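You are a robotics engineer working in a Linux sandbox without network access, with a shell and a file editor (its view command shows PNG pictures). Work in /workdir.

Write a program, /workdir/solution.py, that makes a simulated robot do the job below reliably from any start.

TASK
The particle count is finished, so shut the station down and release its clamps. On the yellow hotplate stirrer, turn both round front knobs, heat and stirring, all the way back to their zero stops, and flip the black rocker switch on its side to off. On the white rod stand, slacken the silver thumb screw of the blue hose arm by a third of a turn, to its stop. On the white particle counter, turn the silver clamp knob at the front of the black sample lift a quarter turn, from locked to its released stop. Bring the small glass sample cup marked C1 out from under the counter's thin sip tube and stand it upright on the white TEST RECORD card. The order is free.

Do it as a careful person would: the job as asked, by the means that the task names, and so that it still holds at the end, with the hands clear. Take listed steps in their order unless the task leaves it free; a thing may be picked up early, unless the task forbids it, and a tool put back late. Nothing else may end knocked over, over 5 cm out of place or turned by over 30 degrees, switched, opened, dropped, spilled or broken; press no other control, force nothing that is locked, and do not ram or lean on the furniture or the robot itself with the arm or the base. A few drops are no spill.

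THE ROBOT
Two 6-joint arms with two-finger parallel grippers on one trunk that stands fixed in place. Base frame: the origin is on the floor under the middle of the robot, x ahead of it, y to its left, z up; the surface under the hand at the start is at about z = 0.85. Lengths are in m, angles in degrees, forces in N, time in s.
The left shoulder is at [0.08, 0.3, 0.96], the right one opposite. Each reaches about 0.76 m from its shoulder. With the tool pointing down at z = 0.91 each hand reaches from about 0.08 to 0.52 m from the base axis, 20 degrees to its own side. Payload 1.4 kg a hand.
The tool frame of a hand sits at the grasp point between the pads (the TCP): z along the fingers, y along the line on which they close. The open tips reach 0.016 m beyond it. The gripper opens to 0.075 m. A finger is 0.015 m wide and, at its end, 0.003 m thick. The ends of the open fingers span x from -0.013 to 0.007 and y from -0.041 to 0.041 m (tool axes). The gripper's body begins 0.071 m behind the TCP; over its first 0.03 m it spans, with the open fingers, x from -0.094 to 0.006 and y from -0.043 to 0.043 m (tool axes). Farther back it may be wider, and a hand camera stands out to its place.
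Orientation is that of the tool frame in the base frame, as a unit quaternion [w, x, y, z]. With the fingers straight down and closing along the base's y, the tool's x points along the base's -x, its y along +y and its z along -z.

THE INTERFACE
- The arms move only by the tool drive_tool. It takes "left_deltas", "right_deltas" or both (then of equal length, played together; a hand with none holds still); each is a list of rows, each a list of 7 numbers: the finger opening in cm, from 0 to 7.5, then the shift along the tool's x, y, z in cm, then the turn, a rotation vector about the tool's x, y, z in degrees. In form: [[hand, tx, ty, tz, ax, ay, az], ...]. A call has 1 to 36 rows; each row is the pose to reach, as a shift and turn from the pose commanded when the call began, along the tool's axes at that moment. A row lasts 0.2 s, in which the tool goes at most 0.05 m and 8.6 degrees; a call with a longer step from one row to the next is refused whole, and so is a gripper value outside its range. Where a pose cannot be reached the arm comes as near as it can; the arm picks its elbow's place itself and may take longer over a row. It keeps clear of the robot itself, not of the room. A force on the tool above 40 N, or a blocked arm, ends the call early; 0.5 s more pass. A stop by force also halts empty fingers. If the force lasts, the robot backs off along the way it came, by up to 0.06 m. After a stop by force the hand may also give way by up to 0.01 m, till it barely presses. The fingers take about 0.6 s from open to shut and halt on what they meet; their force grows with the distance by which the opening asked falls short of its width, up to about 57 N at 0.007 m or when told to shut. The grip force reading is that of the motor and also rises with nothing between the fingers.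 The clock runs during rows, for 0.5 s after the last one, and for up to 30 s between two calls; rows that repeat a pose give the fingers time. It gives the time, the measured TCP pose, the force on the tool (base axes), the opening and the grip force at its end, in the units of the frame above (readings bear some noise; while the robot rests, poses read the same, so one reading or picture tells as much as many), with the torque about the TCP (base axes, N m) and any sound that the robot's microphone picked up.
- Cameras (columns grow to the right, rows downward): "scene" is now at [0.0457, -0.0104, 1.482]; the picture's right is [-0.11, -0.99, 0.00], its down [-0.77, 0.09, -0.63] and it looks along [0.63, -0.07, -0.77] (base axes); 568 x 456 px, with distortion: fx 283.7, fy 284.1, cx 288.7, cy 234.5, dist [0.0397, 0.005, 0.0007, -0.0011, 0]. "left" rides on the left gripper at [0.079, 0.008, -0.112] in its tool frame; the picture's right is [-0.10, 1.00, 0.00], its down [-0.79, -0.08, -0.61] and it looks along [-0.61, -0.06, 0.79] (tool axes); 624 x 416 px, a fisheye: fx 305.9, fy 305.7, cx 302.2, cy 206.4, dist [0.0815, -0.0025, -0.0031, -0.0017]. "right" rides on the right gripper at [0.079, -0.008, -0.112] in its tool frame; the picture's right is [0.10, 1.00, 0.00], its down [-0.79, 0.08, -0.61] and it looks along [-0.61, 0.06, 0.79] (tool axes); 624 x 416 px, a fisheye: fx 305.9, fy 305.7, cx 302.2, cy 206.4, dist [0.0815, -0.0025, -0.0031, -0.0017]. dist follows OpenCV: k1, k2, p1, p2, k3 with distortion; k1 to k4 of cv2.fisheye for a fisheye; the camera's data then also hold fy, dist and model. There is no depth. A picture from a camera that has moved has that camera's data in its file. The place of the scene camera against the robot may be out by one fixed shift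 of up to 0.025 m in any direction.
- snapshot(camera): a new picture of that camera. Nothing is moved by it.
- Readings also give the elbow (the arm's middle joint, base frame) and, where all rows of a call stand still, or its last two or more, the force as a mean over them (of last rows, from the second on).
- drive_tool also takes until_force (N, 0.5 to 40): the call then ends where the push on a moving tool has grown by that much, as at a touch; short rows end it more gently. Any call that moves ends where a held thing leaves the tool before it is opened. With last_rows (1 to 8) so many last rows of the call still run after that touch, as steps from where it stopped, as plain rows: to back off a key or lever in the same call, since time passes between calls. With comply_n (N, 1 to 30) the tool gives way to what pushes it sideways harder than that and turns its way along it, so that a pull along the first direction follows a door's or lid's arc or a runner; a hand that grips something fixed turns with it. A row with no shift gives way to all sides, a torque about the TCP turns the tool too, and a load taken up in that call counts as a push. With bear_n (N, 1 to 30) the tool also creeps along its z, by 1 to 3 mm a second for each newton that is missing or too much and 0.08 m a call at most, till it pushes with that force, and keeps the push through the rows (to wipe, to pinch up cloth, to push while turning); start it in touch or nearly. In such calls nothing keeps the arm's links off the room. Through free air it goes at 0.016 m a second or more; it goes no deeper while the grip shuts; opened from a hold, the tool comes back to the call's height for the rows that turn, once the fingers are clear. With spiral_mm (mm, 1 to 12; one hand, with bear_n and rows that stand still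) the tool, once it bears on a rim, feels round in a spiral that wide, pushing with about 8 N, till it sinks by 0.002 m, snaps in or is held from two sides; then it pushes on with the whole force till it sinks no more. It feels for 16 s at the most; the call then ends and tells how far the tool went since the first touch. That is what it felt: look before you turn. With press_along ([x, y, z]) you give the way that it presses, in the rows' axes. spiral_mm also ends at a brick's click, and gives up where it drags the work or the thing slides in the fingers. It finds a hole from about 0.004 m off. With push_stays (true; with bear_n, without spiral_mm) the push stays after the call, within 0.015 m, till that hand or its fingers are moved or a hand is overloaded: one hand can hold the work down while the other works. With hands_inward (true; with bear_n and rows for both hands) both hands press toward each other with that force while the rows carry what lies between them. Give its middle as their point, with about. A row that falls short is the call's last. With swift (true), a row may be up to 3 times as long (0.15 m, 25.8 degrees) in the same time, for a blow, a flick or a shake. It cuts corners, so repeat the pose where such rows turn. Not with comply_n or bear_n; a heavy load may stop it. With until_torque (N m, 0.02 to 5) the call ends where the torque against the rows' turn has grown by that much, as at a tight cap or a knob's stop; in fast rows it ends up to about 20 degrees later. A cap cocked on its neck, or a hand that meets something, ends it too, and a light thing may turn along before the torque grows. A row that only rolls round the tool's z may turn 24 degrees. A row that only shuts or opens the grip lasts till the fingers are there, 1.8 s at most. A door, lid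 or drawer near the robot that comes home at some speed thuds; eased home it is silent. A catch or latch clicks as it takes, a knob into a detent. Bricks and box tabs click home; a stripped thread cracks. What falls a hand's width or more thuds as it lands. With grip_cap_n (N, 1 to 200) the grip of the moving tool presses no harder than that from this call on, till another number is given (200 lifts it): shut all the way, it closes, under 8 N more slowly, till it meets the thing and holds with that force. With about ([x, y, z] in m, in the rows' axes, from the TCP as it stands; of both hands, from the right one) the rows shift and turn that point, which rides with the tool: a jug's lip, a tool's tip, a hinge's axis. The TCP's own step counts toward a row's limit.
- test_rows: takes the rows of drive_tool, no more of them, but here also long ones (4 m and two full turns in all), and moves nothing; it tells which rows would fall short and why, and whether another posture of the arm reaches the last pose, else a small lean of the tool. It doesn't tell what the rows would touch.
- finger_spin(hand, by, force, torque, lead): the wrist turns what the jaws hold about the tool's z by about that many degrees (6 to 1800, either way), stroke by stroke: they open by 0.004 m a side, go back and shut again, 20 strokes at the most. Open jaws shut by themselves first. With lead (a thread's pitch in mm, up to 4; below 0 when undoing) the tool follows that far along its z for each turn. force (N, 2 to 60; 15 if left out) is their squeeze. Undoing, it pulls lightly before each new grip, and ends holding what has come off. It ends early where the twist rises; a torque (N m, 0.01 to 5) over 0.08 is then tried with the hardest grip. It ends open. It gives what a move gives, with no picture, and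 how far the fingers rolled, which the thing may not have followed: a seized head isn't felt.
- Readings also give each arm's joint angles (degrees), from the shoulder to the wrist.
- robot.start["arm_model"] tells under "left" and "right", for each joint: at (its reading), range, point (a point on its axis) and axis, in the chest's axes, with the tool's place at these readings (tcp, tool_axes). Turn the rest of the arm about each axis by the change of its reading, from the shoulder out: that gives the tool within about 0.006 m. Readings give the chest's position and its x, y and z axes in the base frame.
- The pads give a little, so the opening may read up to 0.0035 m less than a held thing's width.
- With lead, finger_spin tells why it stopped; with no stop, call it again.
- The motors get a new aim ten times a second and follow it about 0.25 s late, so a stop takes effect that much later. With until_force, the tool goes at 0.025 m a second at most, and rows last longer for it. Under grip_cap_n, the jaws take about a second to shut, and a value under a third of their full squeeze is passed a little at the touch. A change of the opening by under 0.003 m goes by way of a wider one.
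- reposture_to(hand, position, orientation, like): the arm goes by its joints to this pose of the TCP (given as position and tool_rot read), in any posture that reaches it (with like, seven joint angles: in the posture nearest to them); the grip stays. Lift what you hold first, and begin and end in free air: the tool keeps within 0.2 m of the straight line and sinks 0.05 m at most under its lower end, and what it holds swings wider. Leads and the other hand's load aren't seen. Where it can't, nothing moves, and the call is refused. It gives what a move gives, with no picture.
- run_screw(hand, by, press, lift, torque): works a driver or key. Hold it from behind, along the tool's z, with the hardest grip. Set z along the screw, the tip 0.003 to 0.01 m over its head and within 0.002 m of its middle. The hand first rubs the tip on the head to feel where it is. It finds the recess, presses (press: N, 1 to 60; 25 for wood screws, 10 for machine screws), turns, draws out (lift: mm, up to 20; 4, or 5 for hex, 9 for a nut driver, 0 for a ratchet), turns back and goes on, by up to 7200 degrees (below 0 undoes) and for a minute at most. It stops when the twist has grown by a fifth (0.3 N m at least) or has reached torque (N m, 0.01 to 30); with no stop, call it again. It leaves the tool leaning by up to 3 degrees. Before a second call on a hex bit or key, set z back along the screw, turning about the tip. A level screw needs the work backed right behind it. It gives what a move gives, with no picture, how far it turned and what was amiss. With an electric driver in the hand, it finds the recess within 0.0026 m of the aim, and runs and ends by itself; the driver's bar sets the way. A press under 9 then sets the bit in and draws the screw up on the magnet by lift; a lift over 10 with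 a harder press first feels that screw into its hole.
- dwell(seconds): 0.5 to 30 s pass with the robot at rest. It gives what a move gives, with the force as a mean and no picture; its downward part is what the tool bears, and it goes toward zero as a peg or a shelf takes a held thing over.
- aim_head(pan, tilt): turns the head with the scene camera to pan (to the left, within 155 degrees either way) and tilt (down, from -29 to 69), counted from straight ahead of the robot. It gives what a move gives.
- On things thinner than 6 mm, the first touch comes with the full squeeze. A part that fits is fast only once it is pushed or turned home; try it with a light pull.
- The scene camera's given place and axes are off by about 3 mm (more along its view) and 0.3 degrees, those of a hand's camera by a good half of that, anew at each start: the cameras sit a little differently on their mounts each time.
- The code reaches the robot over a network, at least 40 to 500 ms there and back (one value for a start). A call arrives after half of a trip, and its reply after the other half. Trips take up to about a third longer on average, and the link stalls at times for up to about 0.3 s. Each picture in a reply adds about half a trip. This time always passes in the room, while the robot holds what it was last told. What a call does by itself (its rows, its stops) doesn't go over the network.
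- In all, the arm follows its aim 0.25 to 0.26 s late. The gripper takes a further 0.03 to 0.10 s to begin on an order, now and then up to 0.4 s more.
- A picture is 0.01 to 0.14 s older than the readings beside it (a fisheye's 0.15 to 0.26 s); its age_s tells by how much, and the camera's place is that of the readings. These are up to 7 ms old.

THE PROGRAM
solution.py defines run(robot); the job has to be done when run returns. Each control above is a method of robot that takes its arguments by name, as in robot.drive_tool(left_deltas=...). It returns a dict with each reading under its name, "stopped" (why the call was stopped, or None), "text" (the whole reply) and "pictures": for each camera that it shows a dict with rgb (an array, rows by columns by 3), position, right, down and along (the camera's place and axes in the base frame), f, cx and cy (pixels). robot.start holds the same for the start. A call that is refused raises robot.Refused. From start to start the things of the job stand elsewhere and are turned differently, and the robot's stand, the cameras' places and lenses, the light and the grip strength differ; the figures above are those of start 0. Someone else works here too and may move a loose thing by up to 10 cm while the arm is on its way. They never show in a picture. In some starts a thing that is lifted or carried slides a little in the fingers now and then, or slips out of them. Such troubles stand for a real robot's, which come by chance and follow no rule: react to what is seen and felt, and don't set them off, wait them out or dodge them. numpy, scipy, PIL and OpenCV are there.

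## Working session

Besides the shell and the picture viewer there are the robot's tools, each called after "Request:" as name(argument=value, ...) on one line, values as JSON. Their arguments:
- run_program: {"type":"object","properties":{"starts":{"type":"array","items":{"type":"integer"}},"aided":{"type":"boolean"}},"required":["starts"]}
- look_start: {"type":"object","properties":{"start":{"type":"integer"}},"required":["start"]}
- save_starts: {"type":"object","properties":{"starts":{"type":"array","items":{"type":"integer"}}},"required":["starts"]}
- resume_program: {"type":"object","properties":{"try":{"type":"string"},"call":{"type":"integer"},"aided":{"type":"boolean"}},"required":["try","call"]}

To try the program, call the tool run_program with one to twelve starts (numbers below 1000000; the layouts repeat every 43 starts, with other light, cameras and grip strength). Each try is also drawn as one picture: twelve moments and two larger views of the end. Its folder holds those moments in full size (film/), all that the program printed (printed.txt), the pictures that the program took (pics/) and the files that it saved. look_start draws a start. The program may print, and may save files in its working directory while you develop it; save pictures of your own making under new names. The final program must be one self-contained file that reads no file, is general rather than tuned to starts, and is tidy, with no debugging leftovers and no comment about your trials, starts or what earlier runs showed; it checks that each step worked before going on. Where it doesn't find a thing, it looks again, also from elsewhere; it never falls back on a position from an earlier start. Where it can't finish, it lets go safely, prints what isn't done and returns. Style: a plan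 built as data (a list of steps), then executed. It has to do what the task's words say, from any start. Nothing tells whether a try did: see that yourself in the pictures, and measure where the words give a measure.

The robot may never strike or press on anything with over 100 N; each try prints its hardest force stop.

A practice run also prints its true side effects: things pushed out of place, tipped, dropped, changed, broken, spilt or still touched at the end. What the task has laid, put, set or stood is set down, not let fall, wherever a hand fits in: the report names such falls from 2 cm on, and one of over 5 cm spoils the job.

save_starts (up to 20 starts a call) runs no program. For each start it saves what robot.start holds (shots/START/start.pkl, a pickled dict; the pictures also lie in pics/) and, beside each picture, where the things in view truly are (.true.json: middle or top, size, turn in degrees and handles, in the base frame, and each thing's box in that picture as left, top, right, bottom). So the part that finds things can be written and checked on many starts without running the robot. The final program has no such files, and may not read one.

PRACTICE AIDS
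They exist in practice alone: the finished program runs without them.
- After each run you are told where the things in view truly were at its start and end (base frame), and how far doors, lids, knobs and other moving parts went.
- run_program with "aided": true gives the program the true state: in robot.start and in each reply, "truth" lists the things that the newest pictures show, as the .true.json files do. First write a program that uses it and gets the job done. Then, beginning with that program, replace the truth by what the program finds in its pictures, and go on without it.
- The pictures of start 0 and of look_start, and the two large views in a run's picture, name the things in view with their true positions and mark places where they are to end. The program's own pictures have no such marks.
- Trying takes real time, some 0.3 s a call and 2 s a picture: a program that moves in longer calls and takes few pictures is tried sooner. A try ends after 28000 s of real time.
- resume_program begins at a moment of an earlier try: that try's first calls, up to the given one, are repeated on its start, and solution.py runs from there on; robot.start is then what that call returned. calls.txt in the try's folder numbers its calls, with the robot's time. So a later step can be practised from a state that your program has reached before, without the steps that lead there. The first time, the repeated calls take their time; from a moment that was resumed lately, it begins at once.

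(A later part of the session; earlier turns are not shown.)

```bash
cd /workdir && ls && wc -l src/*.py && cat src/a_geom.py src/b_arm.py src/c_things.py
```

```text
dev
pics
runs
shots
solution.py
src
start0
view
   99 src/a_geom.py
  129 src/b_arm.py
   86 src/c_things.py
  290 src/d1_fit.py
  137 src/d2_models.py
  131 src/d3_belief.py
   69 src/d4_read.py
  174 src/e_hand.py
  213 src/f_plans.py
  128 src/g_cell.py
  259 src/h_steps.py
   43 src/z_run.py
 1758 total
"""Shut down the particle-count station.

The head camera finds the three devices, the cup and the card. Each thing is
then measured again with a hand camera, by fitting a model of its edges, just
before the hand works on it. Every step checks its own result.
"""
from contextlib import suppress
from dataclasses import dataclass
from functools import cached_property
from itertools import product

import cv2
import numpy as np
from scipy.ndimage import map_coordinates
from scipy.spatial.transform import Rotation

# ---------------------------------------------------------------- geometry

X, Y, Z = np.eye(3)
SIDES = ("left", "right")
BENCH_Z = 0.85


class Trouble(Exception):
    """A step cannot go on as planned."""


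def unit(v):
    v = np.asarray(v, float)
    return v / (np.linalg.norm(v, axis=-1, keepdims=True) + 1e-12)


def shift(*offset):
    """Transform for a shift, given as x, y, z or as one vector (or many)."""
    offset = np.asarray(offset if len(offset) == 3 else offset[0], float)
    T = np.tile(np.eye(4), offset.shape[:-1] + (1, 1))
    T[..., :3, 3] = offset
    return T


def turn(axis, degrees=1.0):
    """Transform(s) for a turn about an axis; turn(v) takes v as a rotation vector."""
    vector = np.asarray(degrees, float)[..., None] * np.asarray(axis, float)
    T = shift(np.zeros_like(vector))
    matrix = Rotation.from_rotvec(vector.reshape(-1, 3), degrees=True).as_matrix()
    T[..., :3, :3] = matrix.reshape(vector.shape + (3,))
    return T


def inverse(T):
    return np.linalg.inv(T)


def rotvec(T):
    """Rotation vector of a transform, in degrees."""
    return Rotation.from_matrix(T[..., :3, :3]).as_rotvec(degrees=True)


def carry(T, points):
    """Points, given in frame T, in the frame that T is given in."""
    return np.asarray(points, float) @ np.swapaxes(T[..., :3, :3], -1, -2) + (
        T[..., None, :3, 3] if T.ndim > 2 else T[:3, 3])


def heading(T):
    return np.degrees(np.arctan2(T[1, 0], T[0, 0]))


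def on_bench(x, y, yaw=0.0):
    return shift(x, y, BENCH_Z) @ turn(Z, yaw)


def aim(pitch, yaw=0.0, roll=0.0):
    """Tool orientation: fingers ahead, pitched down, yawed left, then rolled."""
    return turn(Z, yaw) @ turn(Y, 90 + np.asarray(pitch, float)) @ turn(Z, roll)


def drawn_back(T, distance):
    return T @ shift(0, 0, -distance)


def between(A, B, step, angle=5.5):
    """Poses along the straight way from A (left out) to B."""
    vector = rotvec(inverse(A) @ B)
    offset = B[:3, 3] - A[:3, 3]
    count = int(max(np.linalg.norm(offset) / step, np.linalg.norm(vector) / angle)) + 1
    parts = np.arange(1, count + 1) / count
    return shift(parts[:, None] * offset) @ A @ turn(vector, parts)


def wrap(degrees, period=360.0):
    return (degrees + period / 2) % period - period / 2


def grid(*axes):
    """All combinations of the given values, one flat array for each axis."""
    return [a.ravel() for a in np.meshgrid(*axes, indexing="ij")]


# ---------------------------------------------------------------- arm model

UPPER_ARM, FOREARM, WRIST_LINK, FOREARM_BEND = 0.264, 0.2522, 0.074, 13.76
WRIST_TO_TCP = np.array([0.044, 0.0, 0.1657])
ARM_BASE = {"left": np.array([0.06, 0.3, 0.96]), "right": np.array([0.06, -0.3, 0.96])}
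SHOULDER_OFFSET = 0.02
JOINT_LOW = np.array([-120.0, -60.0, 20.0, -85.0, -84.0, -115.0])
JOINT_HIGH = np.array([120.0, 110.0, 168.0, 85.0, 84.0, 115.0])
FULL_OPENING = 0.075
TIP_Z = 0.015
AMPLE_GAP = 0.07
# Sections of a finger in the tool frame: z, least x, greatest x, thickness.
FINGER = [(0.014, -0.007, 0.007, 0.0036), (0.007, -0.012, 0.007, 0.0045),
          (0.0, -0.017, 0.007, 0.0056), (-0.008, -0.023, 0.008, 0.007),
          (-0.017, -0.029, 0.009, 0.009), (-0.028, -0.038, 0.01, 0.0125),
          (-0.042, -0.052, 0.012, 0.017), (-0.057, -0.09, 0.016, 0.021)]


class Arm:
    """The geometry of one arm.

    `errors` tells how the real arm differs from what its motors report: shift and
    tilt of its base, an offset for each joint, and shift and tilt of the hand.
    """

    def __init__(self, side, errors=np.zeros(18)):
        self.base = shift(ARM_BASE[side] + errors[:3]) @ turn(errors[3:6])
        self.offsets = np.array(errors[6:12])
        self.tip = shift(WRIST_TO_TCP + errors[12:15]) @ turn(errors[15:])

    def frames(self, q):
        """Frames of the upper arm's end, the forearm, the wrist and the tool for joint angles q."""
        q = np.asarray(q, float) + self.offsets
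        shoulder = self.base @ turn(Z, q[..., 0]) @ shift(SHOULDER_OFFSET, 0, 0)
        elbow = shoulder @ turn(Y, q[..., 1]) @ shift(0, 0, UPPER_ARM)
        forearm = elbow @ turn(Y, q[..., 2] - FOREARM_BEND)
        wrist = forearm @ shift(0, 0, FOREARM) @ turn(Y, q[..., 3] + FOREARM_BEND) @ shift(0, 0, WRIST_LINK)
        return elbow, forearm, wrist, wrist @ turn(X, q[..., 4]) @ turn(Z, q[..., 5]) @ self.tip

    def tool(self, q):
        return self.frames(q)[-1]

    def joints(self, T):
        """Elbow-up joint angles for tool poses; a pose out of reach gets a straight elbow."""
        T = inverse(self.base) @ np.asarray(T) @ inverse(self.tip)
        wrist = T[..., :3, 3]
        yaw = np.degrees(np.arctan2(wrist[..., 1], wrist[..., 0]))
        local = turn(Z, -yaw) @ T
        sway = np.degrees(np.arcsin(np.clip(-local[..., 1, 2], -1, 1)))
        pitch = wrap(np.degrees(np.arctan2(local[..., 0, 2], local[..., 2, 2])) - 120) + 120
        roll = np.degrees(np.arctan2(local[..., 1, 0], local[..., 1, 1]))
        out = (np.hypot(wrist[..., 0], wrist[..., 1]) - SHOULDER_OFFSET
               - WRIST_LINK * np.sin(np.radians(pitch)))
        up = wrist[..., 2] - WRIST_LINK * np.cos(np.radians(pitch))
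        cosine = (out ** 2 + up ** 2 - UPPER_ARM ** 2 - FOREARM ** 2) / (2 * UPPER_ARM * FOREARM)
        bend = np.arccos(np.clip(cosine, -1, 1))
        shoulder = np.degrees(np.arctan2(out, up) - np.arctan2(
            FOREARM * np.sin(bend), UPPER_ARM + FOREARM * np.cos(bend)))
        elbow = np.degrees(bend) + FOREARM_BEND
        return np.stack([yaw, shoulder, elbow, pitch - shoulder - elbow, sway, roll], -1) - self.offsets

    def balls(self, q, opening):
        """Centres (postures, balls, 3) and radii of the balls that cover the whole arm."""
        elbow, forearm, wrist, tool = self.frames(np.reshape(q, (-1, 6)))
        hand = hand_balls(opening)
        centres = [carry(tool, hand[:, :3]), carry(wrist, [(-0.055, 0, 0), (-0.04, 0, -0.055)]),
                   carry(forearm, [(-0.05 * np.sin(np.pi * min(t * 1.6, 1 - t / 2)), 0, t * FOREARM)
                                   for t in np.linspace(0, 1, 6)]),
                   carry(elbow, [(0, 0, -t * UPPER_ARM) for t in (0.25, 0.5, 0.75)])]
        return np.concatenate(centres, 1), np.r_[hand[:, 3], 0.047, 0.05, np.full(9, 0.055)]

    def clearance(self, q, opening, solids):
        """For each posture, the gap between the arm and the nearest solid, up to AMPLE_GAP."""
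        centres, radii = self.balls(q, opening)
        middles = (centres.max(0) + centres.min(0)) / 2
        spreads = np.linalg.norm(centres - middles, axis=-1).max(0) + radii
        gaps = np.full(len(centres), AMPLE_GAP)
        for solid in solids:
            near = solid.distance(middles) - spreads < AMPLE_GAP
            if near.any():
                gaps = np.minimum(gaps, (solid.distance(centres[:, near]) - radii[near]).min(-1))
        return gaps


def joint_room(q):
    """Degrees to the nearest joint limit; below zero where the pose is out of range."""
    return np.minimum(q - JOINT_LOW, JOINT_HIGH - q).min(-1)


def hand_balls(opening):
    """Balls (x, y, z, radius) that fill the hand, in the tool frame."""
    balls = [(x, sign * (opening / 2 + thickness / 2), z, thickness / 2)
             for z, back, front, thickness in FINGER for sign in (-1, 1)
             for x in np.linspace(back + thickness / 2, front - thickness / 2, 3)]
    balls += [(x, y, -0.08, 0.015) for x in (-0.081, -0.044, -0.007) for y in (-0.03, 0, 0.03)]
    balls += [(-0.044, 0, z, 0.036) for z in (-0.11, -0.14, -0.17)]
    balls += [(-0.082, 0, -0.11, 0.018), (0.01, 0, -0.12, 0.012), (0.045, 0, -0.12, 0.012),
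              (0.087, 0, -0.122, 0.021)]
    return np.array(balls)


@dataclass
class Solid:
    """A box about the origin of its frame, widened in x and y by a radius."""
    name: str
    frame: np.ndarray
    half: np.ndarray
    radius: float = 0.0

    def placed(self, T):
        return Solid(self.name, T @ self.frame, self.half, self.radius)

    def distance(self, points):
        d = np.abs((points - self.frame[:3, 3]) @ self.frame[:3, :3]) - self.half
        flat = (np.hypot(np.maximum(d[..., 0], 0), np.maximum(d[..., 1], 0))
                + np.minimum(np.maximum(d[..., 0], d[..., 1]), 0) - self.radius)
        return (np.hypot(np.maximum(flat, 0), np.maximum(d[..., 2], 0))
                + np.minimum(np.maximum(flat, d[..., 2]), 0))


def box(name, xs, ys, zs, radius=0.0, frame=np.eye(4)):
    low, high = np.array([xs, ys, zs], float).T
    return Solid(name, frame @ shift((low + high) / 2), (high - low) / 2, radius)


def post(name, x, y, zs, radius, frame=np.eye(4)):
    return box(name, (x, x), (y, y), zs, radius, frame)


# ---------------------------------------------------------------- the things
# Each thing has a frame on the bench, with x from its front to its back. The
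# hotplate's lies between its knobs, the stand's under its thumb screw (and it
# sinks with the hose arm), the counter's under the column of the sample lift.

PANEL = shift(0, 0, 0.043) @ turn(Y, -27.3)
SWITCH_BUTTON = np.array([0.135, 0.107, 0.052])
CUP_RADIUS, CUP_HEIGHT = 0.0285, 0.036
CARD_HALF, CARD_THICKNESS = np.array([0.0635, 0.038]), 0.002
PLATFORM = box("platform", (-0.033, 0.021), (0.030, 0.140), (0, 0.024), 0.015)
PLATFORM_Z = 0.024
SCREW_Z, HOSE_ARM_DROP = 0.302, 0.068


@dataclass
class Dial:
    """A round control. Its frame lies where it is gripped, with z along its axis, inward."""
    name: str
    device: str
    frame: np.ndarray
    width: float
    travel: float
    squeeze: float
    leans: tuple


KNOB_LEANS = (0, -10, 10, -20, 20, -30, -38)
HEAT_KNOB = Dial("heat knob", "hotplate", PANEL @ shift(0, 0.042, 0.012) @ turn(Y, 180),
                 width=0.0345, travel=270, squeeze=20, leans=KNOB_LEANS)
STIR_KNOB = Dial("stirring knob", "hotplate", PANEL @ shift(0, -0.042, 0.012) @ turn(Y, 180),
                 width=0.0345, travel=270, squeeze=20, leans=KNOB_LEANS)
THUMB_SCREW = Dial("thumb screw", "stand", shift(-0.015, 0, SCREW_Z) @ aim(0),
                   width=0.0247, travel=120, squeeze=28, leans=KNOB_LEANS)
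CLAMP_KNOB = Dial("clamp knob", "counter", shift(-0.044, 0, 0.052) @ aim(0),
                  width=0.04, travel=90, squeeze=20, leans=(22, 26, 30, 34, 38, 44))

BENCH = box("bench", (-2, 2), (-2, 2), (0, BENCH_Z))
TRUNK = box("trunk", (-0.1, 0.06), (-0.1, 0.1), (0, 1.6), 0.04)
STAND_FOOT = box("foot", (-0.0375, 0.2075), (-0.115, 0.035), (0, 0.024))
SOLIDS = {
    "hotplate": [
        box("panel", (-0.032, 0.07), (-0.102, 0.102), (-0.02, 0), frame=PANEL),
        box("housing", (0.055, 0.33), (-0.102, 0.102), (0, 0.068)),
        box("plate", (0.1, 0.3), (-0.093, 0.093), (0, 0.1)),
        post("beaker", 0.174, 0.009, (0.1, 0.26), 0.058),
        post("heat knob", 0, 0.042, (0, 0.018), 0.0172, PANEL),
        post("stirring knob", 0, -0.042, (0, 0.018), 0.0172, PANEL)],
    "stand": [
        post("rod", 0.011, -0.02, (0, 0.8), 0.007),
        box("boss", (0, 0.024), (-0.033, 0.015), (0.291, 0.319)),
        box("hose", (0.006, 0.03), (0.015, 0.16), (0.295, 0.35)),
        post("thumb screw", 0, 0, (-0.004, 0.004), 0.0124, THUMB_SCREW.frame)],
    "counter": [
        PLATFORM,
        post("column", 0.007, 0, (0, 0.3), 0.0186),
        box("head", (-0.015, 0.385), (-0.039, 0.196), (0.282, 0.445)),
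        box("body", (0.1, 0.385), (-0.039, 0.196), (0, 0.3)),
        box("body", (0.04, 0.2), (-0.039, 0.086), (0, 0.3)),
        post("tube", -0.007, 0.1, (0.067, 0.13), 0.002),
        box("tube", (-0.005, 0.002), (0.075, 0.099), (0.13, 0.2), 0.002),
        box("tube", (-0.003, 0.005), (0.056, 0.08), (0.2, 0.3), 0.002),
        box("keyboard", (-0.15, 0.04), (-0.57, -0.104), (0, 0.037)),
        box("monitor", (0.08, 0.3), (-0.75, -0.19), (0, 0.45)),
        post("clamp knob", 0, 0, (-0.007, 0.007), 0.0205, CLAMP_KNOB.frame)],
    "cup": [post("cup", 0, 0, (0, CUP_HEIGHT), CUP_RADIUS)],
    "card": [],
}


@dataclass
class Sight:
    """How to look at a thing: the fingers aim at `point` from `back` away, pitched down so far."""
    point: tuple
    pitch: float
    back: float


SIGHTS = {
    "hotplate": Sight((0.01, 0, 0.05), pitch=66, back=0.115),
    "stand": Sight((-0.015, 0.02, SCREW_Z), pitch=12, back=0.12),
    "counter": Sight((-0.035, 0.04, 0.05), pitch=45, back=0.11),
    "cup": Sight((0, 0, 0.03), pitch=52, back=0.12),
    "card": Sight((0, 0, 0), pitch=80, back=0.11),
}
```

```bash
cd /workdir && cat src/e_hand.py
```

```text
# ---------------------------------------------------------------- moving an arm

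FOLDED = np.array([[-30.0, 125.0, 60.0], [-10.0, 100.0, 60.0], [-30.0, 105.0, 30.0]])
# Friction leaves each joint this many degrees behind its command, in the way it last moved.
JOINT_DRAG = np.array([0.22, 0.62, 0.42, 0.25, 0.2, 0.15])
ROWS_PER_CALL = 32


def joint_line(start, end, step):
    count = int(np.abs(end - start).max() / step) + 1
    return start + np.linspace(0, 1, count + 1)[:, None] * (end - start)


def find_route(arm, start, end, opening, solids, wanted_gap):
    """Postures between which straight joint moves keep the arm clear; None if there are none."""
    gaps = np.minimum(wanted_gap, arm.clearance([start, end], opening, solids) - 0.003)

    def retreats(q):
        poses = [shift(0, 0, up) @ drawn_back(arm.tool(q), back)
                 for up, back in ((0, 0.06), (0.06, 0), (0.06, 0.08), (0.14, 0.08))]
        found = np.r_[arm.joints(poses), [[q[0], *fold, 0, q[5] * k] for fold in FOLDED for k in (1, 0)]]
        return [q] + list(found[joint_room(found) > 0])

    def clear(a, b):
        line = joint_line(a, b, 3.0)
        from_ends = [np.abs(line - q).max(1) for q in (start, end)]
        need = np.min([gap + 0.0006 * np.maximum(far - 6, 0) for gap, far in zip(gaps, from_ends)], axis=0)
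        return (arm.clearance(line, opening, solids) >= np.minimum(need, wanted_gap)).all()

    outs = [q for q in retreats(start) if clear(start, q)]
    ins = [q for q in retreats(end) if clear(q, end)]
    routes = [np.array([start, a, b, end]) for a in outs for b in ins]
    for route in sorted(routes, key=lambda r: np.linalg.norm(np.diff(r, axis=0), axis=1).sum()):
        if clear(route[1], route[2]):
            return [b for a, b in zip(route, route[1:]) if np.any(a != b)]


class Hand:
    """One arm. Poses are those believed true; postures are joint angles as the motors have them.

    `target` is the posture in which the arm is expected to rest under the present command.
    """

    def __init__(self, cell, side):
        self.cell, self.side = cell, side
        self.motors = Arm(side)
        self.target = self.joints
        self.way = np.zeros(6)
        self.grip = FULL_OPENING
        self.has_seen = set()

    def read(self, name):
        return self.cell.reading[f"{self.side}_{name}"]

    @property
    def arm(self):
        return self.cell.belief.arm(self.side)

    @property
    def reported(self):
        w, x, y, z = self.read("tool_rot")
        return shift(self.read("position")) @ turn(Rotation.from_quat([x, y, z, w]).as_rotvec(degrees=True))

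    @property
    def joints(self):
        return self.motors.joints(self.reported)

    @property
    def pose(self):
        return self.arm.tool(self.joints)

    @property
    def aim(self):
        return self.arm.tool(self.target)

    @property
    def lag(self):
        """Where the tool is, seen from where it is aimed (base axes)."""
        return self.pose[:3, 3] - self.aim[:3, 3]

    def holds(self, width):
        return abs(self.read("opening") - width) < 0.006

    def follow(self, postures, **options):
        """Drive through postures, leading each joint by its friction; returns why it stopped, if it did."""
        for first in range(0, len(postures), ROWS_PER_CALL):
            q = np.array([self.target, *postures[first:first + ROWS_PER_CALL]])
            ways = [self.way]
            for step in np.diff(q, axis=0):
                ways.append(np.clip(ways[-1] + step / 0.12, -1, 1))
            commands = self.motors.tool(q + JOINT_DRAG * np.array(ways))
            steps = inverse(commands[0]) @ commands[1:]
            rows = np.c_[np.full(len(steps), 100 * self.grip), 100 * steps[:, :3, 3], rotvec(steps)]
            self.cell.call("drive_tool", **{f"{self.side}_deltas": rows.tolist()}, **options)
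            self.target, self.way = q[-1], ways[-1]
            if self.cell.reading["stopped"]:
                self.target, self.way = self.joints, np.zeros(6)
                return self.cell.reading["stopped"]

    def move(self, postures, **options):
        stopped = self.follow(postures, **options)
        if stopped:
            raise Trouble(f"the {self.side} arm stopped: {stopped}")

    def glide(self, T, step=0.015):
        self.move(self.arm.joints([*between(self.aim, T, step), T]))

    def settle(self, T, step=0.015, tolerance=0.0012, tries=4):
        """Go to T in free air, and take out what the soft joints leave over."""
        self.target = self.joints
        for _ in range(tries):
            self.glide(T, step)
            miss = np.linalg.norm(self.lag)
            if miss > 0.02:
                raise Trouble(f"the {self.side} arm does not get to its place")
            self.target = self.joints
            if miss < tolerance:
                return

    def travel(self, end):
        """Go to a posture round everything that is known; by a wide berth until the hand's
        camera has shown where the hand truly is."""
        q = self.target = self.joints
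        for gap in (0.03, 0.015) if self.has_seen else (0.06, 0.04):
            route = find_route(self.arm, q, end, self.grip, self.cell.solids(), gap)
            if route is not None:
                break
        else:
            raise Trouble(f"there is no clear way for the {self.side} arm")
        postures = []
        for stop in route:
            line = joint_line(q, stop, 0.5)
            steps = inverse(self.motors.tool(line[:-1])) @ self.motors.tool(line[1:])
            rows = np.cumsum(np.maximum(np.linalg.norm(steps[:, :3, 3], axis=1) / 0.028,
                                        np.linalg.norm(rotvec(steps), axis=1) / 5.3))
            marks = np.linspace(0, rows[-1], int(rows[-1]) + 2)[1:-1]
            postures += [*line[1:][np.searchsorted(rows, marks)], stop, stop]
            q = stop
        self.move(postures)
        self.target = self.joints

    def go_to(self, T):
        self.travel(self.arm.joints(T))

    def park(self, outward=25.0):
        posture = np.array([outward if self.side == "left" else -outward, -48, 128, 50, 0, 0])
        if np.abs(self.joints - posture).max() > 5:
            self.travel(posture)

    def squeeze(self, force):
        self.grip = 0.0
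        self.move([self.target] * 6, grip_cap_n=force)

    def lower_until_it_rests(self, expected_z, step=0.003):
        """Lower what the hand holds until it stops following; the tool should be at about
        `expected_z` then."""
        while self.aim[2, 3] > expected_z - 0.03:
            before = self.pose[2, 3]
            self.glide(shift(0, 0, -step) @ self.aim)
            stalled = before - self.pose[2, 3] < 0.4 * step
            if stalled and (self.pose[2, 3] < expected_z + 0.003 or self.lag[2] > 0.006):
                return
        raise Trouble("what the hand holds finds no rest")

    def let_go(self, opening):
        """Take the load off the arm, open the fingers and draw straight back."""
        self.follow(joint_line(self.target, self.joints, 1.0))
        self.grip = opening
        self.follow([self.target] * 3)
        self.target = self.joints
        postures = self.arm.joints(between(self.aim, drawn_back(self.aim, 0.07), 0.012))
        self.move(postures[np.minimum.accumulate(joint_room(postures)) > -2])
```

```bash
cd /workdir && cat src/f_plans.py src/g_cell.py
```

```text
# ---------------------------------------------------------------- choosing grasps

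FINGER_GAP = 0.011
BRUSH = 0.002
NEAR, FAR = 0.03, 0.08


def joint_cost(room):
    return 0.6 * np.maximum(12 - room, 0)


def gap_cost(gap):
    return 3000 * np.maximum(0.007 - gap, 0)


def rate(arm, poses, opening, solids):
    """Joint room and clearance of tool poses; no clearance is given to one out of reach."""
    if len(poses) == 0:
        return np.zeros((2, 0))
    q = arm.joints(poses)
    room = joint_room(q)
    gap = np.full(len(q), -1.0)
    if (room > 0).any():
        gap[room > 0] = arm.clearance(q[room > 0], opening, solids)
    return room, gap


def rate_entry(arm, poses, opening, solids):
    """As rate(), for the worst point of a straight way in along the fingers."""
    rating = np.array(rate(arm, poses, opening, solids))
    for back in (NEAR / 2, NEAR, FAR):
        alive = rating[1] > -BRUSH
        rating[:, alive] = np.minimum(
            rating[:, alive], rate(arm, drawn_back(poses[alive], back), opening, solids))
    return rating


def costs_of(room, gap):
    return np.where(gap > 0, joint_cost(room) + gap_cost(gap), np.inf)


@dataclass
class Stroke:
    """One grip on a dial: the tool's pose in the dial's frame, and how far it can turn."""
    hand: Hand
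    grasp: np.ndarray
    degrees: float


def plan_stroke(cell, hands, dial, wanted, sink):
    """The best grip for turning a dial anticlockwise by up to `wanted` degrees and then
    lowering it by `sink`."""
    rolls = np.arange(180, -180, -5)
    grips = [(lean, tilt, short) for lean in dial.leans
             for tilt, short in ((0, 0.007), (0, 0.0105), (7, 0.009), (-7, 0.009))]
    solids = cell.solids(without=dial.name)
    best, best_cost = None, np.inf
    for hand, (lean, tilt, short) in product(hands, grips):
        style = 0.25 * abs(lean) + abs(tilt) + 1500 * (short - 0.007) + 2 * (hand is not cell.working)
        if style > best_cost:
            continue
        grasps = turn(Z, rolls) @ turn(Y, lean) @ turn(X, tilt) @ shift(0, 0, -short)
        poses = cell.pose(dial.device) @ dial.frame @ grasps
        turning = costs_of(*rate(hand.arm, poses, dial.width, solids))
        if np.isinf(turning).all():
            continue
        entering = leaving = costs_of(*rate_entry(hand.arm, poses, dial.width + 2 * FINGER_GAP, solids))
        if sink:
            room, _ = rate_entry(hand.arm, shift(0, 0, -sink) @ poses, dial.width, [])
            leaving = np.where(room > 0, np.maximum(entering, joint_cost(room)), np.inf)
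        for count in range(int(np.ceil(wanted / 5)), 1, -1):
            costs = np.max([np.roll(turning, -k) for k in range(count + 1)], axis=0)
            costs += np.maximum(entering, np.roll(leaving, -count)) + style + 0.02 * np.abs(rolls - 2.5 * count)
            if 5 * count < wanted:
                costs += 25 + 0.6 * (wanted - 5 * count)
            first = np.argmin(costs)
            if costs[first] < best_cost:
                best, best_cost = Stroke(hand, grasps[first], min(5 * count, wanted)), costs[first]
    if best is None:
        raise Trouble(f"the {dial.name} is out of reach")
    return best


PRESS_GAP, PRESS_DEPTH = 0.014, 0.016
SWITCH_STANDOFF = np.array([-0.055, 0.04, 0.025])


@dataclass
class Press:
    """The tool's pose on the hotplate with the shut fingertips on the switch."""
    hand: Hand
    touch: np.ndarray


def plan_press(cell, hands):
    pitch, yaw, roll = grid(np.arange(15, 61, 5), np.arange(-70, -14, 5), [0, -25, 25, -50, 50])
    touches = shift(SWITCH_BUTTON) @ aim(pitch, yaw, roll) @ shift(0, 0, -TIP_Z)
    pose, choices = cell.pose("hotplate"), []
    for hand in hands:
        room, gap = np.min([rate(hand.arm, pose @ shift(offset) @ touches, 0, cell.solids())
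                            for offset in (0 * Y, PRESS_GAP * Y, SWITCH_STANDOFF)], axis=0)
        room = np.minimum(room, joint_room(hand.arm.joints(pose @ shift(0, -PRESS_DEPTH, 0) @ touches)))
        costs = (joint_cost(room) + gap_cost(gap + 0.004) + 0.2 * np.hypot(pitch - 35, yaw + 50)
                 + 0.15 * np.abs(roll))
        choices += [(costs[k], Press(hand, touches[k])) for k in np.flatnonzero((gap > 0) & (room > 0))]
    if not choices:
        raise Trouble("the switch is out of reach")
    return min(choices, key=lambda choice: choice[0])[1]


CARRY_HEIGHT, LIFT_OFF = 0.015, 0.002
PLATFORM_FRONT = np.array([-0.03, 0.099])


@dataclass
class Haul:
    """A move of the cup: the tool's pose on the cup, and where the cup is to stand."""
    hand: Hand
    grasp: np.ndarray
    opening: float
    goal: np.ndarray
    to_card: bool


def on_platform(cup):
    return cup[2, 3] > BENCH_Z + PLATFORM_Z / 2


def card_middle(cell):
    return cell.pose("card")[:3, 3] + CARD_THICKNESS * Z


def plan_haul(cell, hands):
    """The best way to take the cup to the card, or first to a spot where it is easier to grip."""
    pitch, yaw, short, height = grid([22, 26, 30, 34, 38, 42, 48, 56, 68], np.arange(-78, 79, 6),
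                                     [0.002, 0.007, 0.011], [0.024, 0.02])
    grasps = turn(Z, yaw) @ shift(-short[:, None] * X + height[:, None] * Z) @ aim(pitch)
    style = 0.15 * np.abs(pitch - 48) + 40000 * short ** 2 + 250 * (0.024 - height)
    counter, cup, card = cell.pose("counter"), cell.pose("cup"), card_middle(cell)
    choices = []
    for hand, opening in product(hands, (FULL_OPENING, 0.069, 0.064)):
        room, gap = rate_entry(hand.arm, cup @ grasps, opening, cell.solids(without="cup"))
        costs = (style + joint_cost(room) + gap_cost(gap) + 100 * (FULL_OPENING - opening)
                 + gap_cost(opening / 2 - CUP_RADIUS) / 2 + 0.05 * np.abs(hand.arm.joints(cup @ grasps)[:, 4]))
        choices += [(costs[k], hand, grasps[k], opening) for k in np.flatnonzero(gap > -BRUSH)]
    choices = sorted(choices, key=lambda choice: choice[0])[:150]
    goals = [(0, card)]
    front = carry(counter, [*PLATFORM_FRONT, PLATFORM_Z])
    if on_platform(cup) and np.linalg.norm(front - cup[:3, 3]) > 0.015:
        goals.append((10, front))
    goals += [(40 + 40 * part, np.r_[(card + part * (cup[:3, 3] - card))[:2], BENCH_Z]) for part in (0.25, 0.5)]
    best, best_cost = None, np.inf
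    for detour, goal in goals:
        for cost, hand, grasp, opening in choices:
            if cost + detour > best_cost:
                break
            extra, _ = plan_way(cell, hand, cup, grasp, goal)
            if cost + detour + extra < best_cost:
                best, best_cost = Haul(hand, grasp, opening, goal, goal is card), cost + detour + extra
    if best is None:
        raise Trouble("the cup cannot be taken to the card")
    return best


def plan_way(cell, hand, cup, grasp, goal):
    """Cost and cup poses of a low, upright carry to `goal`; no poses where there is no way."""
    arm, solids, counter = hand.arm, cell.solids(without="cup"), cell.pose("counter")
    way, end = [shift(0, 0, LIFT_OFF) @ cup], shift(goal - cup[:3, 3]) @ cup
    if on_platform(end):
        way += [shift(0, 0, LIFT_OFF) @ end, end]
        return (0.0, way) if way_is_clear(arm, way, grasp, solids) else (np.inf, [])
    if on_platform(cup):
        out = carry(inverse(counter), cup[:3, 3])[0] + 0.05 + CUP_RADIUS + 0.014
        way.append(shift(-out * counter[:3, 0]) @ way[0])
    way.append(shift(0, 0, BENCH_Z + CARRY_HEIGHT - way[-1][2, 3]) @ way[-1])
    twists = np.arange(-120, 121, 10)
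    ends = end @ turn(Z, twists)
    room, gap = np.min([rate(arm, drawn_back(ends @ grasp, back), FULL_OPENING, solids)
                        for back in (0, 0.06)], axis=0)
    costs = costs_of(room, gap) + 0.05 * np.abs(twists)
    for k in [k for k in np.argsort(costs)[:3] if gap[k] > 0]:
        above = shift(0, 0, BENCH_Z + CARRY_HEIGHT - goal[2]) @ ends[k]
        if way_is_clear(arm, way + [above], grasp, solids):
            return costs[k], way + [above, ends[k]]
    return np.inf, []


def way_is_clear(arm, way, grasp, solids):
    cups = np.concatenate([between(a, b, 0.015) for a, b in zip(way, way[1:])])
    if rate(arm, cups @ grasp, 2 * CUP_RADIUS, solids)[1].min() <= -2 * BRUSH:
        return False
    skin = carry(cups, np.r_[ring(CUP_RADIUS, 0.005)[::10], ring(CUP_RADIUS, 0.03)[::10]])
    return all(solid.distance(skin).min() > 0 for solid in solids)


def plan_views(cell, hand, pose, sight):
    """Tool poses from which the hand camera sees a thing well, each with its cost."""
    pitch, yaw, roll, back = grid(
        sight.pitch + np.array([0, 12, -12, 24, -24]), np.arange(-60, 61, 15),
        [0, 25, -25], sight.back + np.array([0, 0.04, 0.08, -0.03]))
    poses = pose @ shift(sight.point) @ aim(pitch, yaw, roll) @ shift(-back[:, None] * Z)
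    room, gap = rate(hand.arm, poses, FULL_OPENING, cell.solids())
    wanted_gap = 0.04 if hand.has_seen else 0.065
    costs = (0.5 * np.abs(pitch - sight.pitch) + 0.35 * np.abs(yaw) + 0.3 * np.abs(roll) + joint_cost(room)
             + 200 * np.abs(back - sight.back) + 1500 * np.maximum(wanted_gap - gap, 0))
    views = []
    for k in np.argsort(costs):
        if len(views) < 4 and gap[k] > 0.65 * wanted_gap and all(
                np.linalg.norm(rotvec(inverse(T) @ poses[k])) > 20 for _, T in views):
            views.append((costs[k], poses[k]))
    return views


# ---------------------------------------------------------------- the robot and its looking

# How far outward the arms are parked, and how the head is turned from its first pan and tilt.
OVERVIEWS = [(25, 0, 0), (-30, 0, 0), (25, 25, -6), (25, -25, -6), (25, 0, -20), (-30, 55, -6), (-30, -55, -6)]
CUP_SPREAD = standing(0.016, 0.1, height=0.0015)


class Cell:
    """The robot, its latest readings, and what it believes about the things."""

    def __init__(self, robot):
        self.robot = robot
        self.reading = robot.start
        self.first_gaze = self.gaze = tuple(robot.start["head pan, tilt"])
        self.belief = Belief()
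        self.hands = [Hand(self, side) for side in SIDES]
        self.working = None
        self.screw_turned = 0.0

    def call(self, control, **arguments):
        try:
            self.reading = getattr(self.robot, control)(**arguments)
        except self.robot.Refused as refusal:
            raise Trouble(f"{control} was refused: {refusal}") from refusal

    def pose(self, name):
        return self.belief.pose(name)

    def solids(self, without=None):
        """Everything known that an arm has to keep clear of."""
        solids = [BENCH, TRUNK]
        for name in self.belief.origin:
            pose = self.pose(name)
            solids += [solid.placed(pose) for solid in SOLIDS[name] if solid.name != without]
            if name == "stand":
                solids.append(STAND_FOOT.placed(on_bench(*pose[:2, 3], heading(pose))))
        return solids

    def use(self, hand):
        """Let a hand work next; the other one is parked first."""
        for other in self.hands:
            if other is not hand:
                other.park()
        self.working = hand

    def picture(self, hand=None):
        """A picture from a hand's camera, or else from the head's."""
        camera = hand.side if hand else "scene"
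        self.call("dwell", seconds=0.5)
        picture = Picture(camera, self.robot.snapshot(camera=camera)["pictures"][camera])
        if hand:
            picture.ride_on(hand.reported, hand.joints, hand.read("opening"))
        self.belief.take_in(picture)
        for other in self.hands:
            if other is not hand:
                centres, radii = other.arm.balls(other.joints, other.read("opening"))
                picture.hide_balls(centres[0], radii)
        return picture

    def overviews(self):
        """One head picture after another, with the arms and the head placed anew for each."""
        for outward, pan, tilt in OVERVIEWS:
            for hand in self.hands:
                hand.park(outward)
            gaze = self.first_gaze[0] + pan, self.first_gaze[1] + tilt
            if gaze != self.gaze:
                self.call("aim_head", pan=gaze[0], tilt=gaze[1])
                self.belief.blur(self.belief.part["scene"], 0.3 * HEAD_SPREAD)
                self.gaze = gaze
            yield self.picture()

    def cup_spots(self, middle, reach):
        """Poses spread over the platform and the bench, at which to look for the cup."""
        counter = self.pose("counter")
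        steps = 0.07 * np.arange(-(reach // 0.07), reach // 0.07 + 1)
        return np.array([counter @ shift(-0.007, y, PLATFORM_Z) for y in (0.06, 0.12)] + [
            on_bench(middle[0] + x, middle[1] + y, heading(counter)) @ shift(0, 0, CARD_THICKNESS / 2)
            for x, y in product(steps, steps)])

    def makes_out(self, picture, name):
        """Whether a picture shows a thing where it was, or not far off; the belief learns from it."""
        belief = self.belief
        if name == "card":
            return belief.search(picture, name, [self.pose(name)], standing(0.008, 3))
        if name != "cup":
            return belief.observe(picture, name) or belief.observe(picture, name, doubt=1.0)
        middle = self.pose(name if name in belief.origin else "counter")[:3, 3]
        return belief.search(picture, name, self.cup_spots(middle, 0.15), CUP_SPREAD)

    def measure(self, hand, name):
        """Measure a thing with a hand's camera, from where the hand is."""
        picture = self.picture(hand)
        if not self.makes_out(picture, name):
            raise Trouble(f"the {name} is not to be seen from the {hand.side} hand")
        hand.has_seen.add(name)
        return picture

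    def inspect(self, name, read=None, hands=None):
        """Measure a thing from one place after another, until that and `read(picture)` succeed."""
        views = [(cost + 10 * (hand is not self.working), hand, T) for hand in hands or self.hands
                 for cost, T in plan_views(self, hand, self.viewpoint(name), SIGHTS[name])]
        reason = "it is out of reach"
        for _, hand, T in sorted(views, key=lambda view: view[0])[:2 if name == "card" else 4]:
            try:
                self.use(hand)
                hand.grip = FULL_OPENING
                hand.go_to(T)
                picture = self.measure(hand, name)
                return read(picture) if read else None
            except Trouble as trouble:
                reason = trouble
        raise Trouble(f"no good look at the {name}: {reason}")

    def viewpoint(self, name):
        """The frame from which a thing is looked at; the card has no front of its own."""
        pose = self.pose(name)
        return on_bench(*pose[:2, 3], heading(self.pose("counter"))) if name == "card" else pose

    def prepared(self, name, plan, *arguments):
        """A plan for one of the hands, made after that hand has had a look at the thing."""
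        choice = plan(self, self.hands, *arguments)
        if name not in choice.hand.has_seen:
            self.inspect(name, hands=[choice.hand])
            choice = plan(self, [choice.hand], *arguments)
        self.use(choice.hand)
        return choice
```

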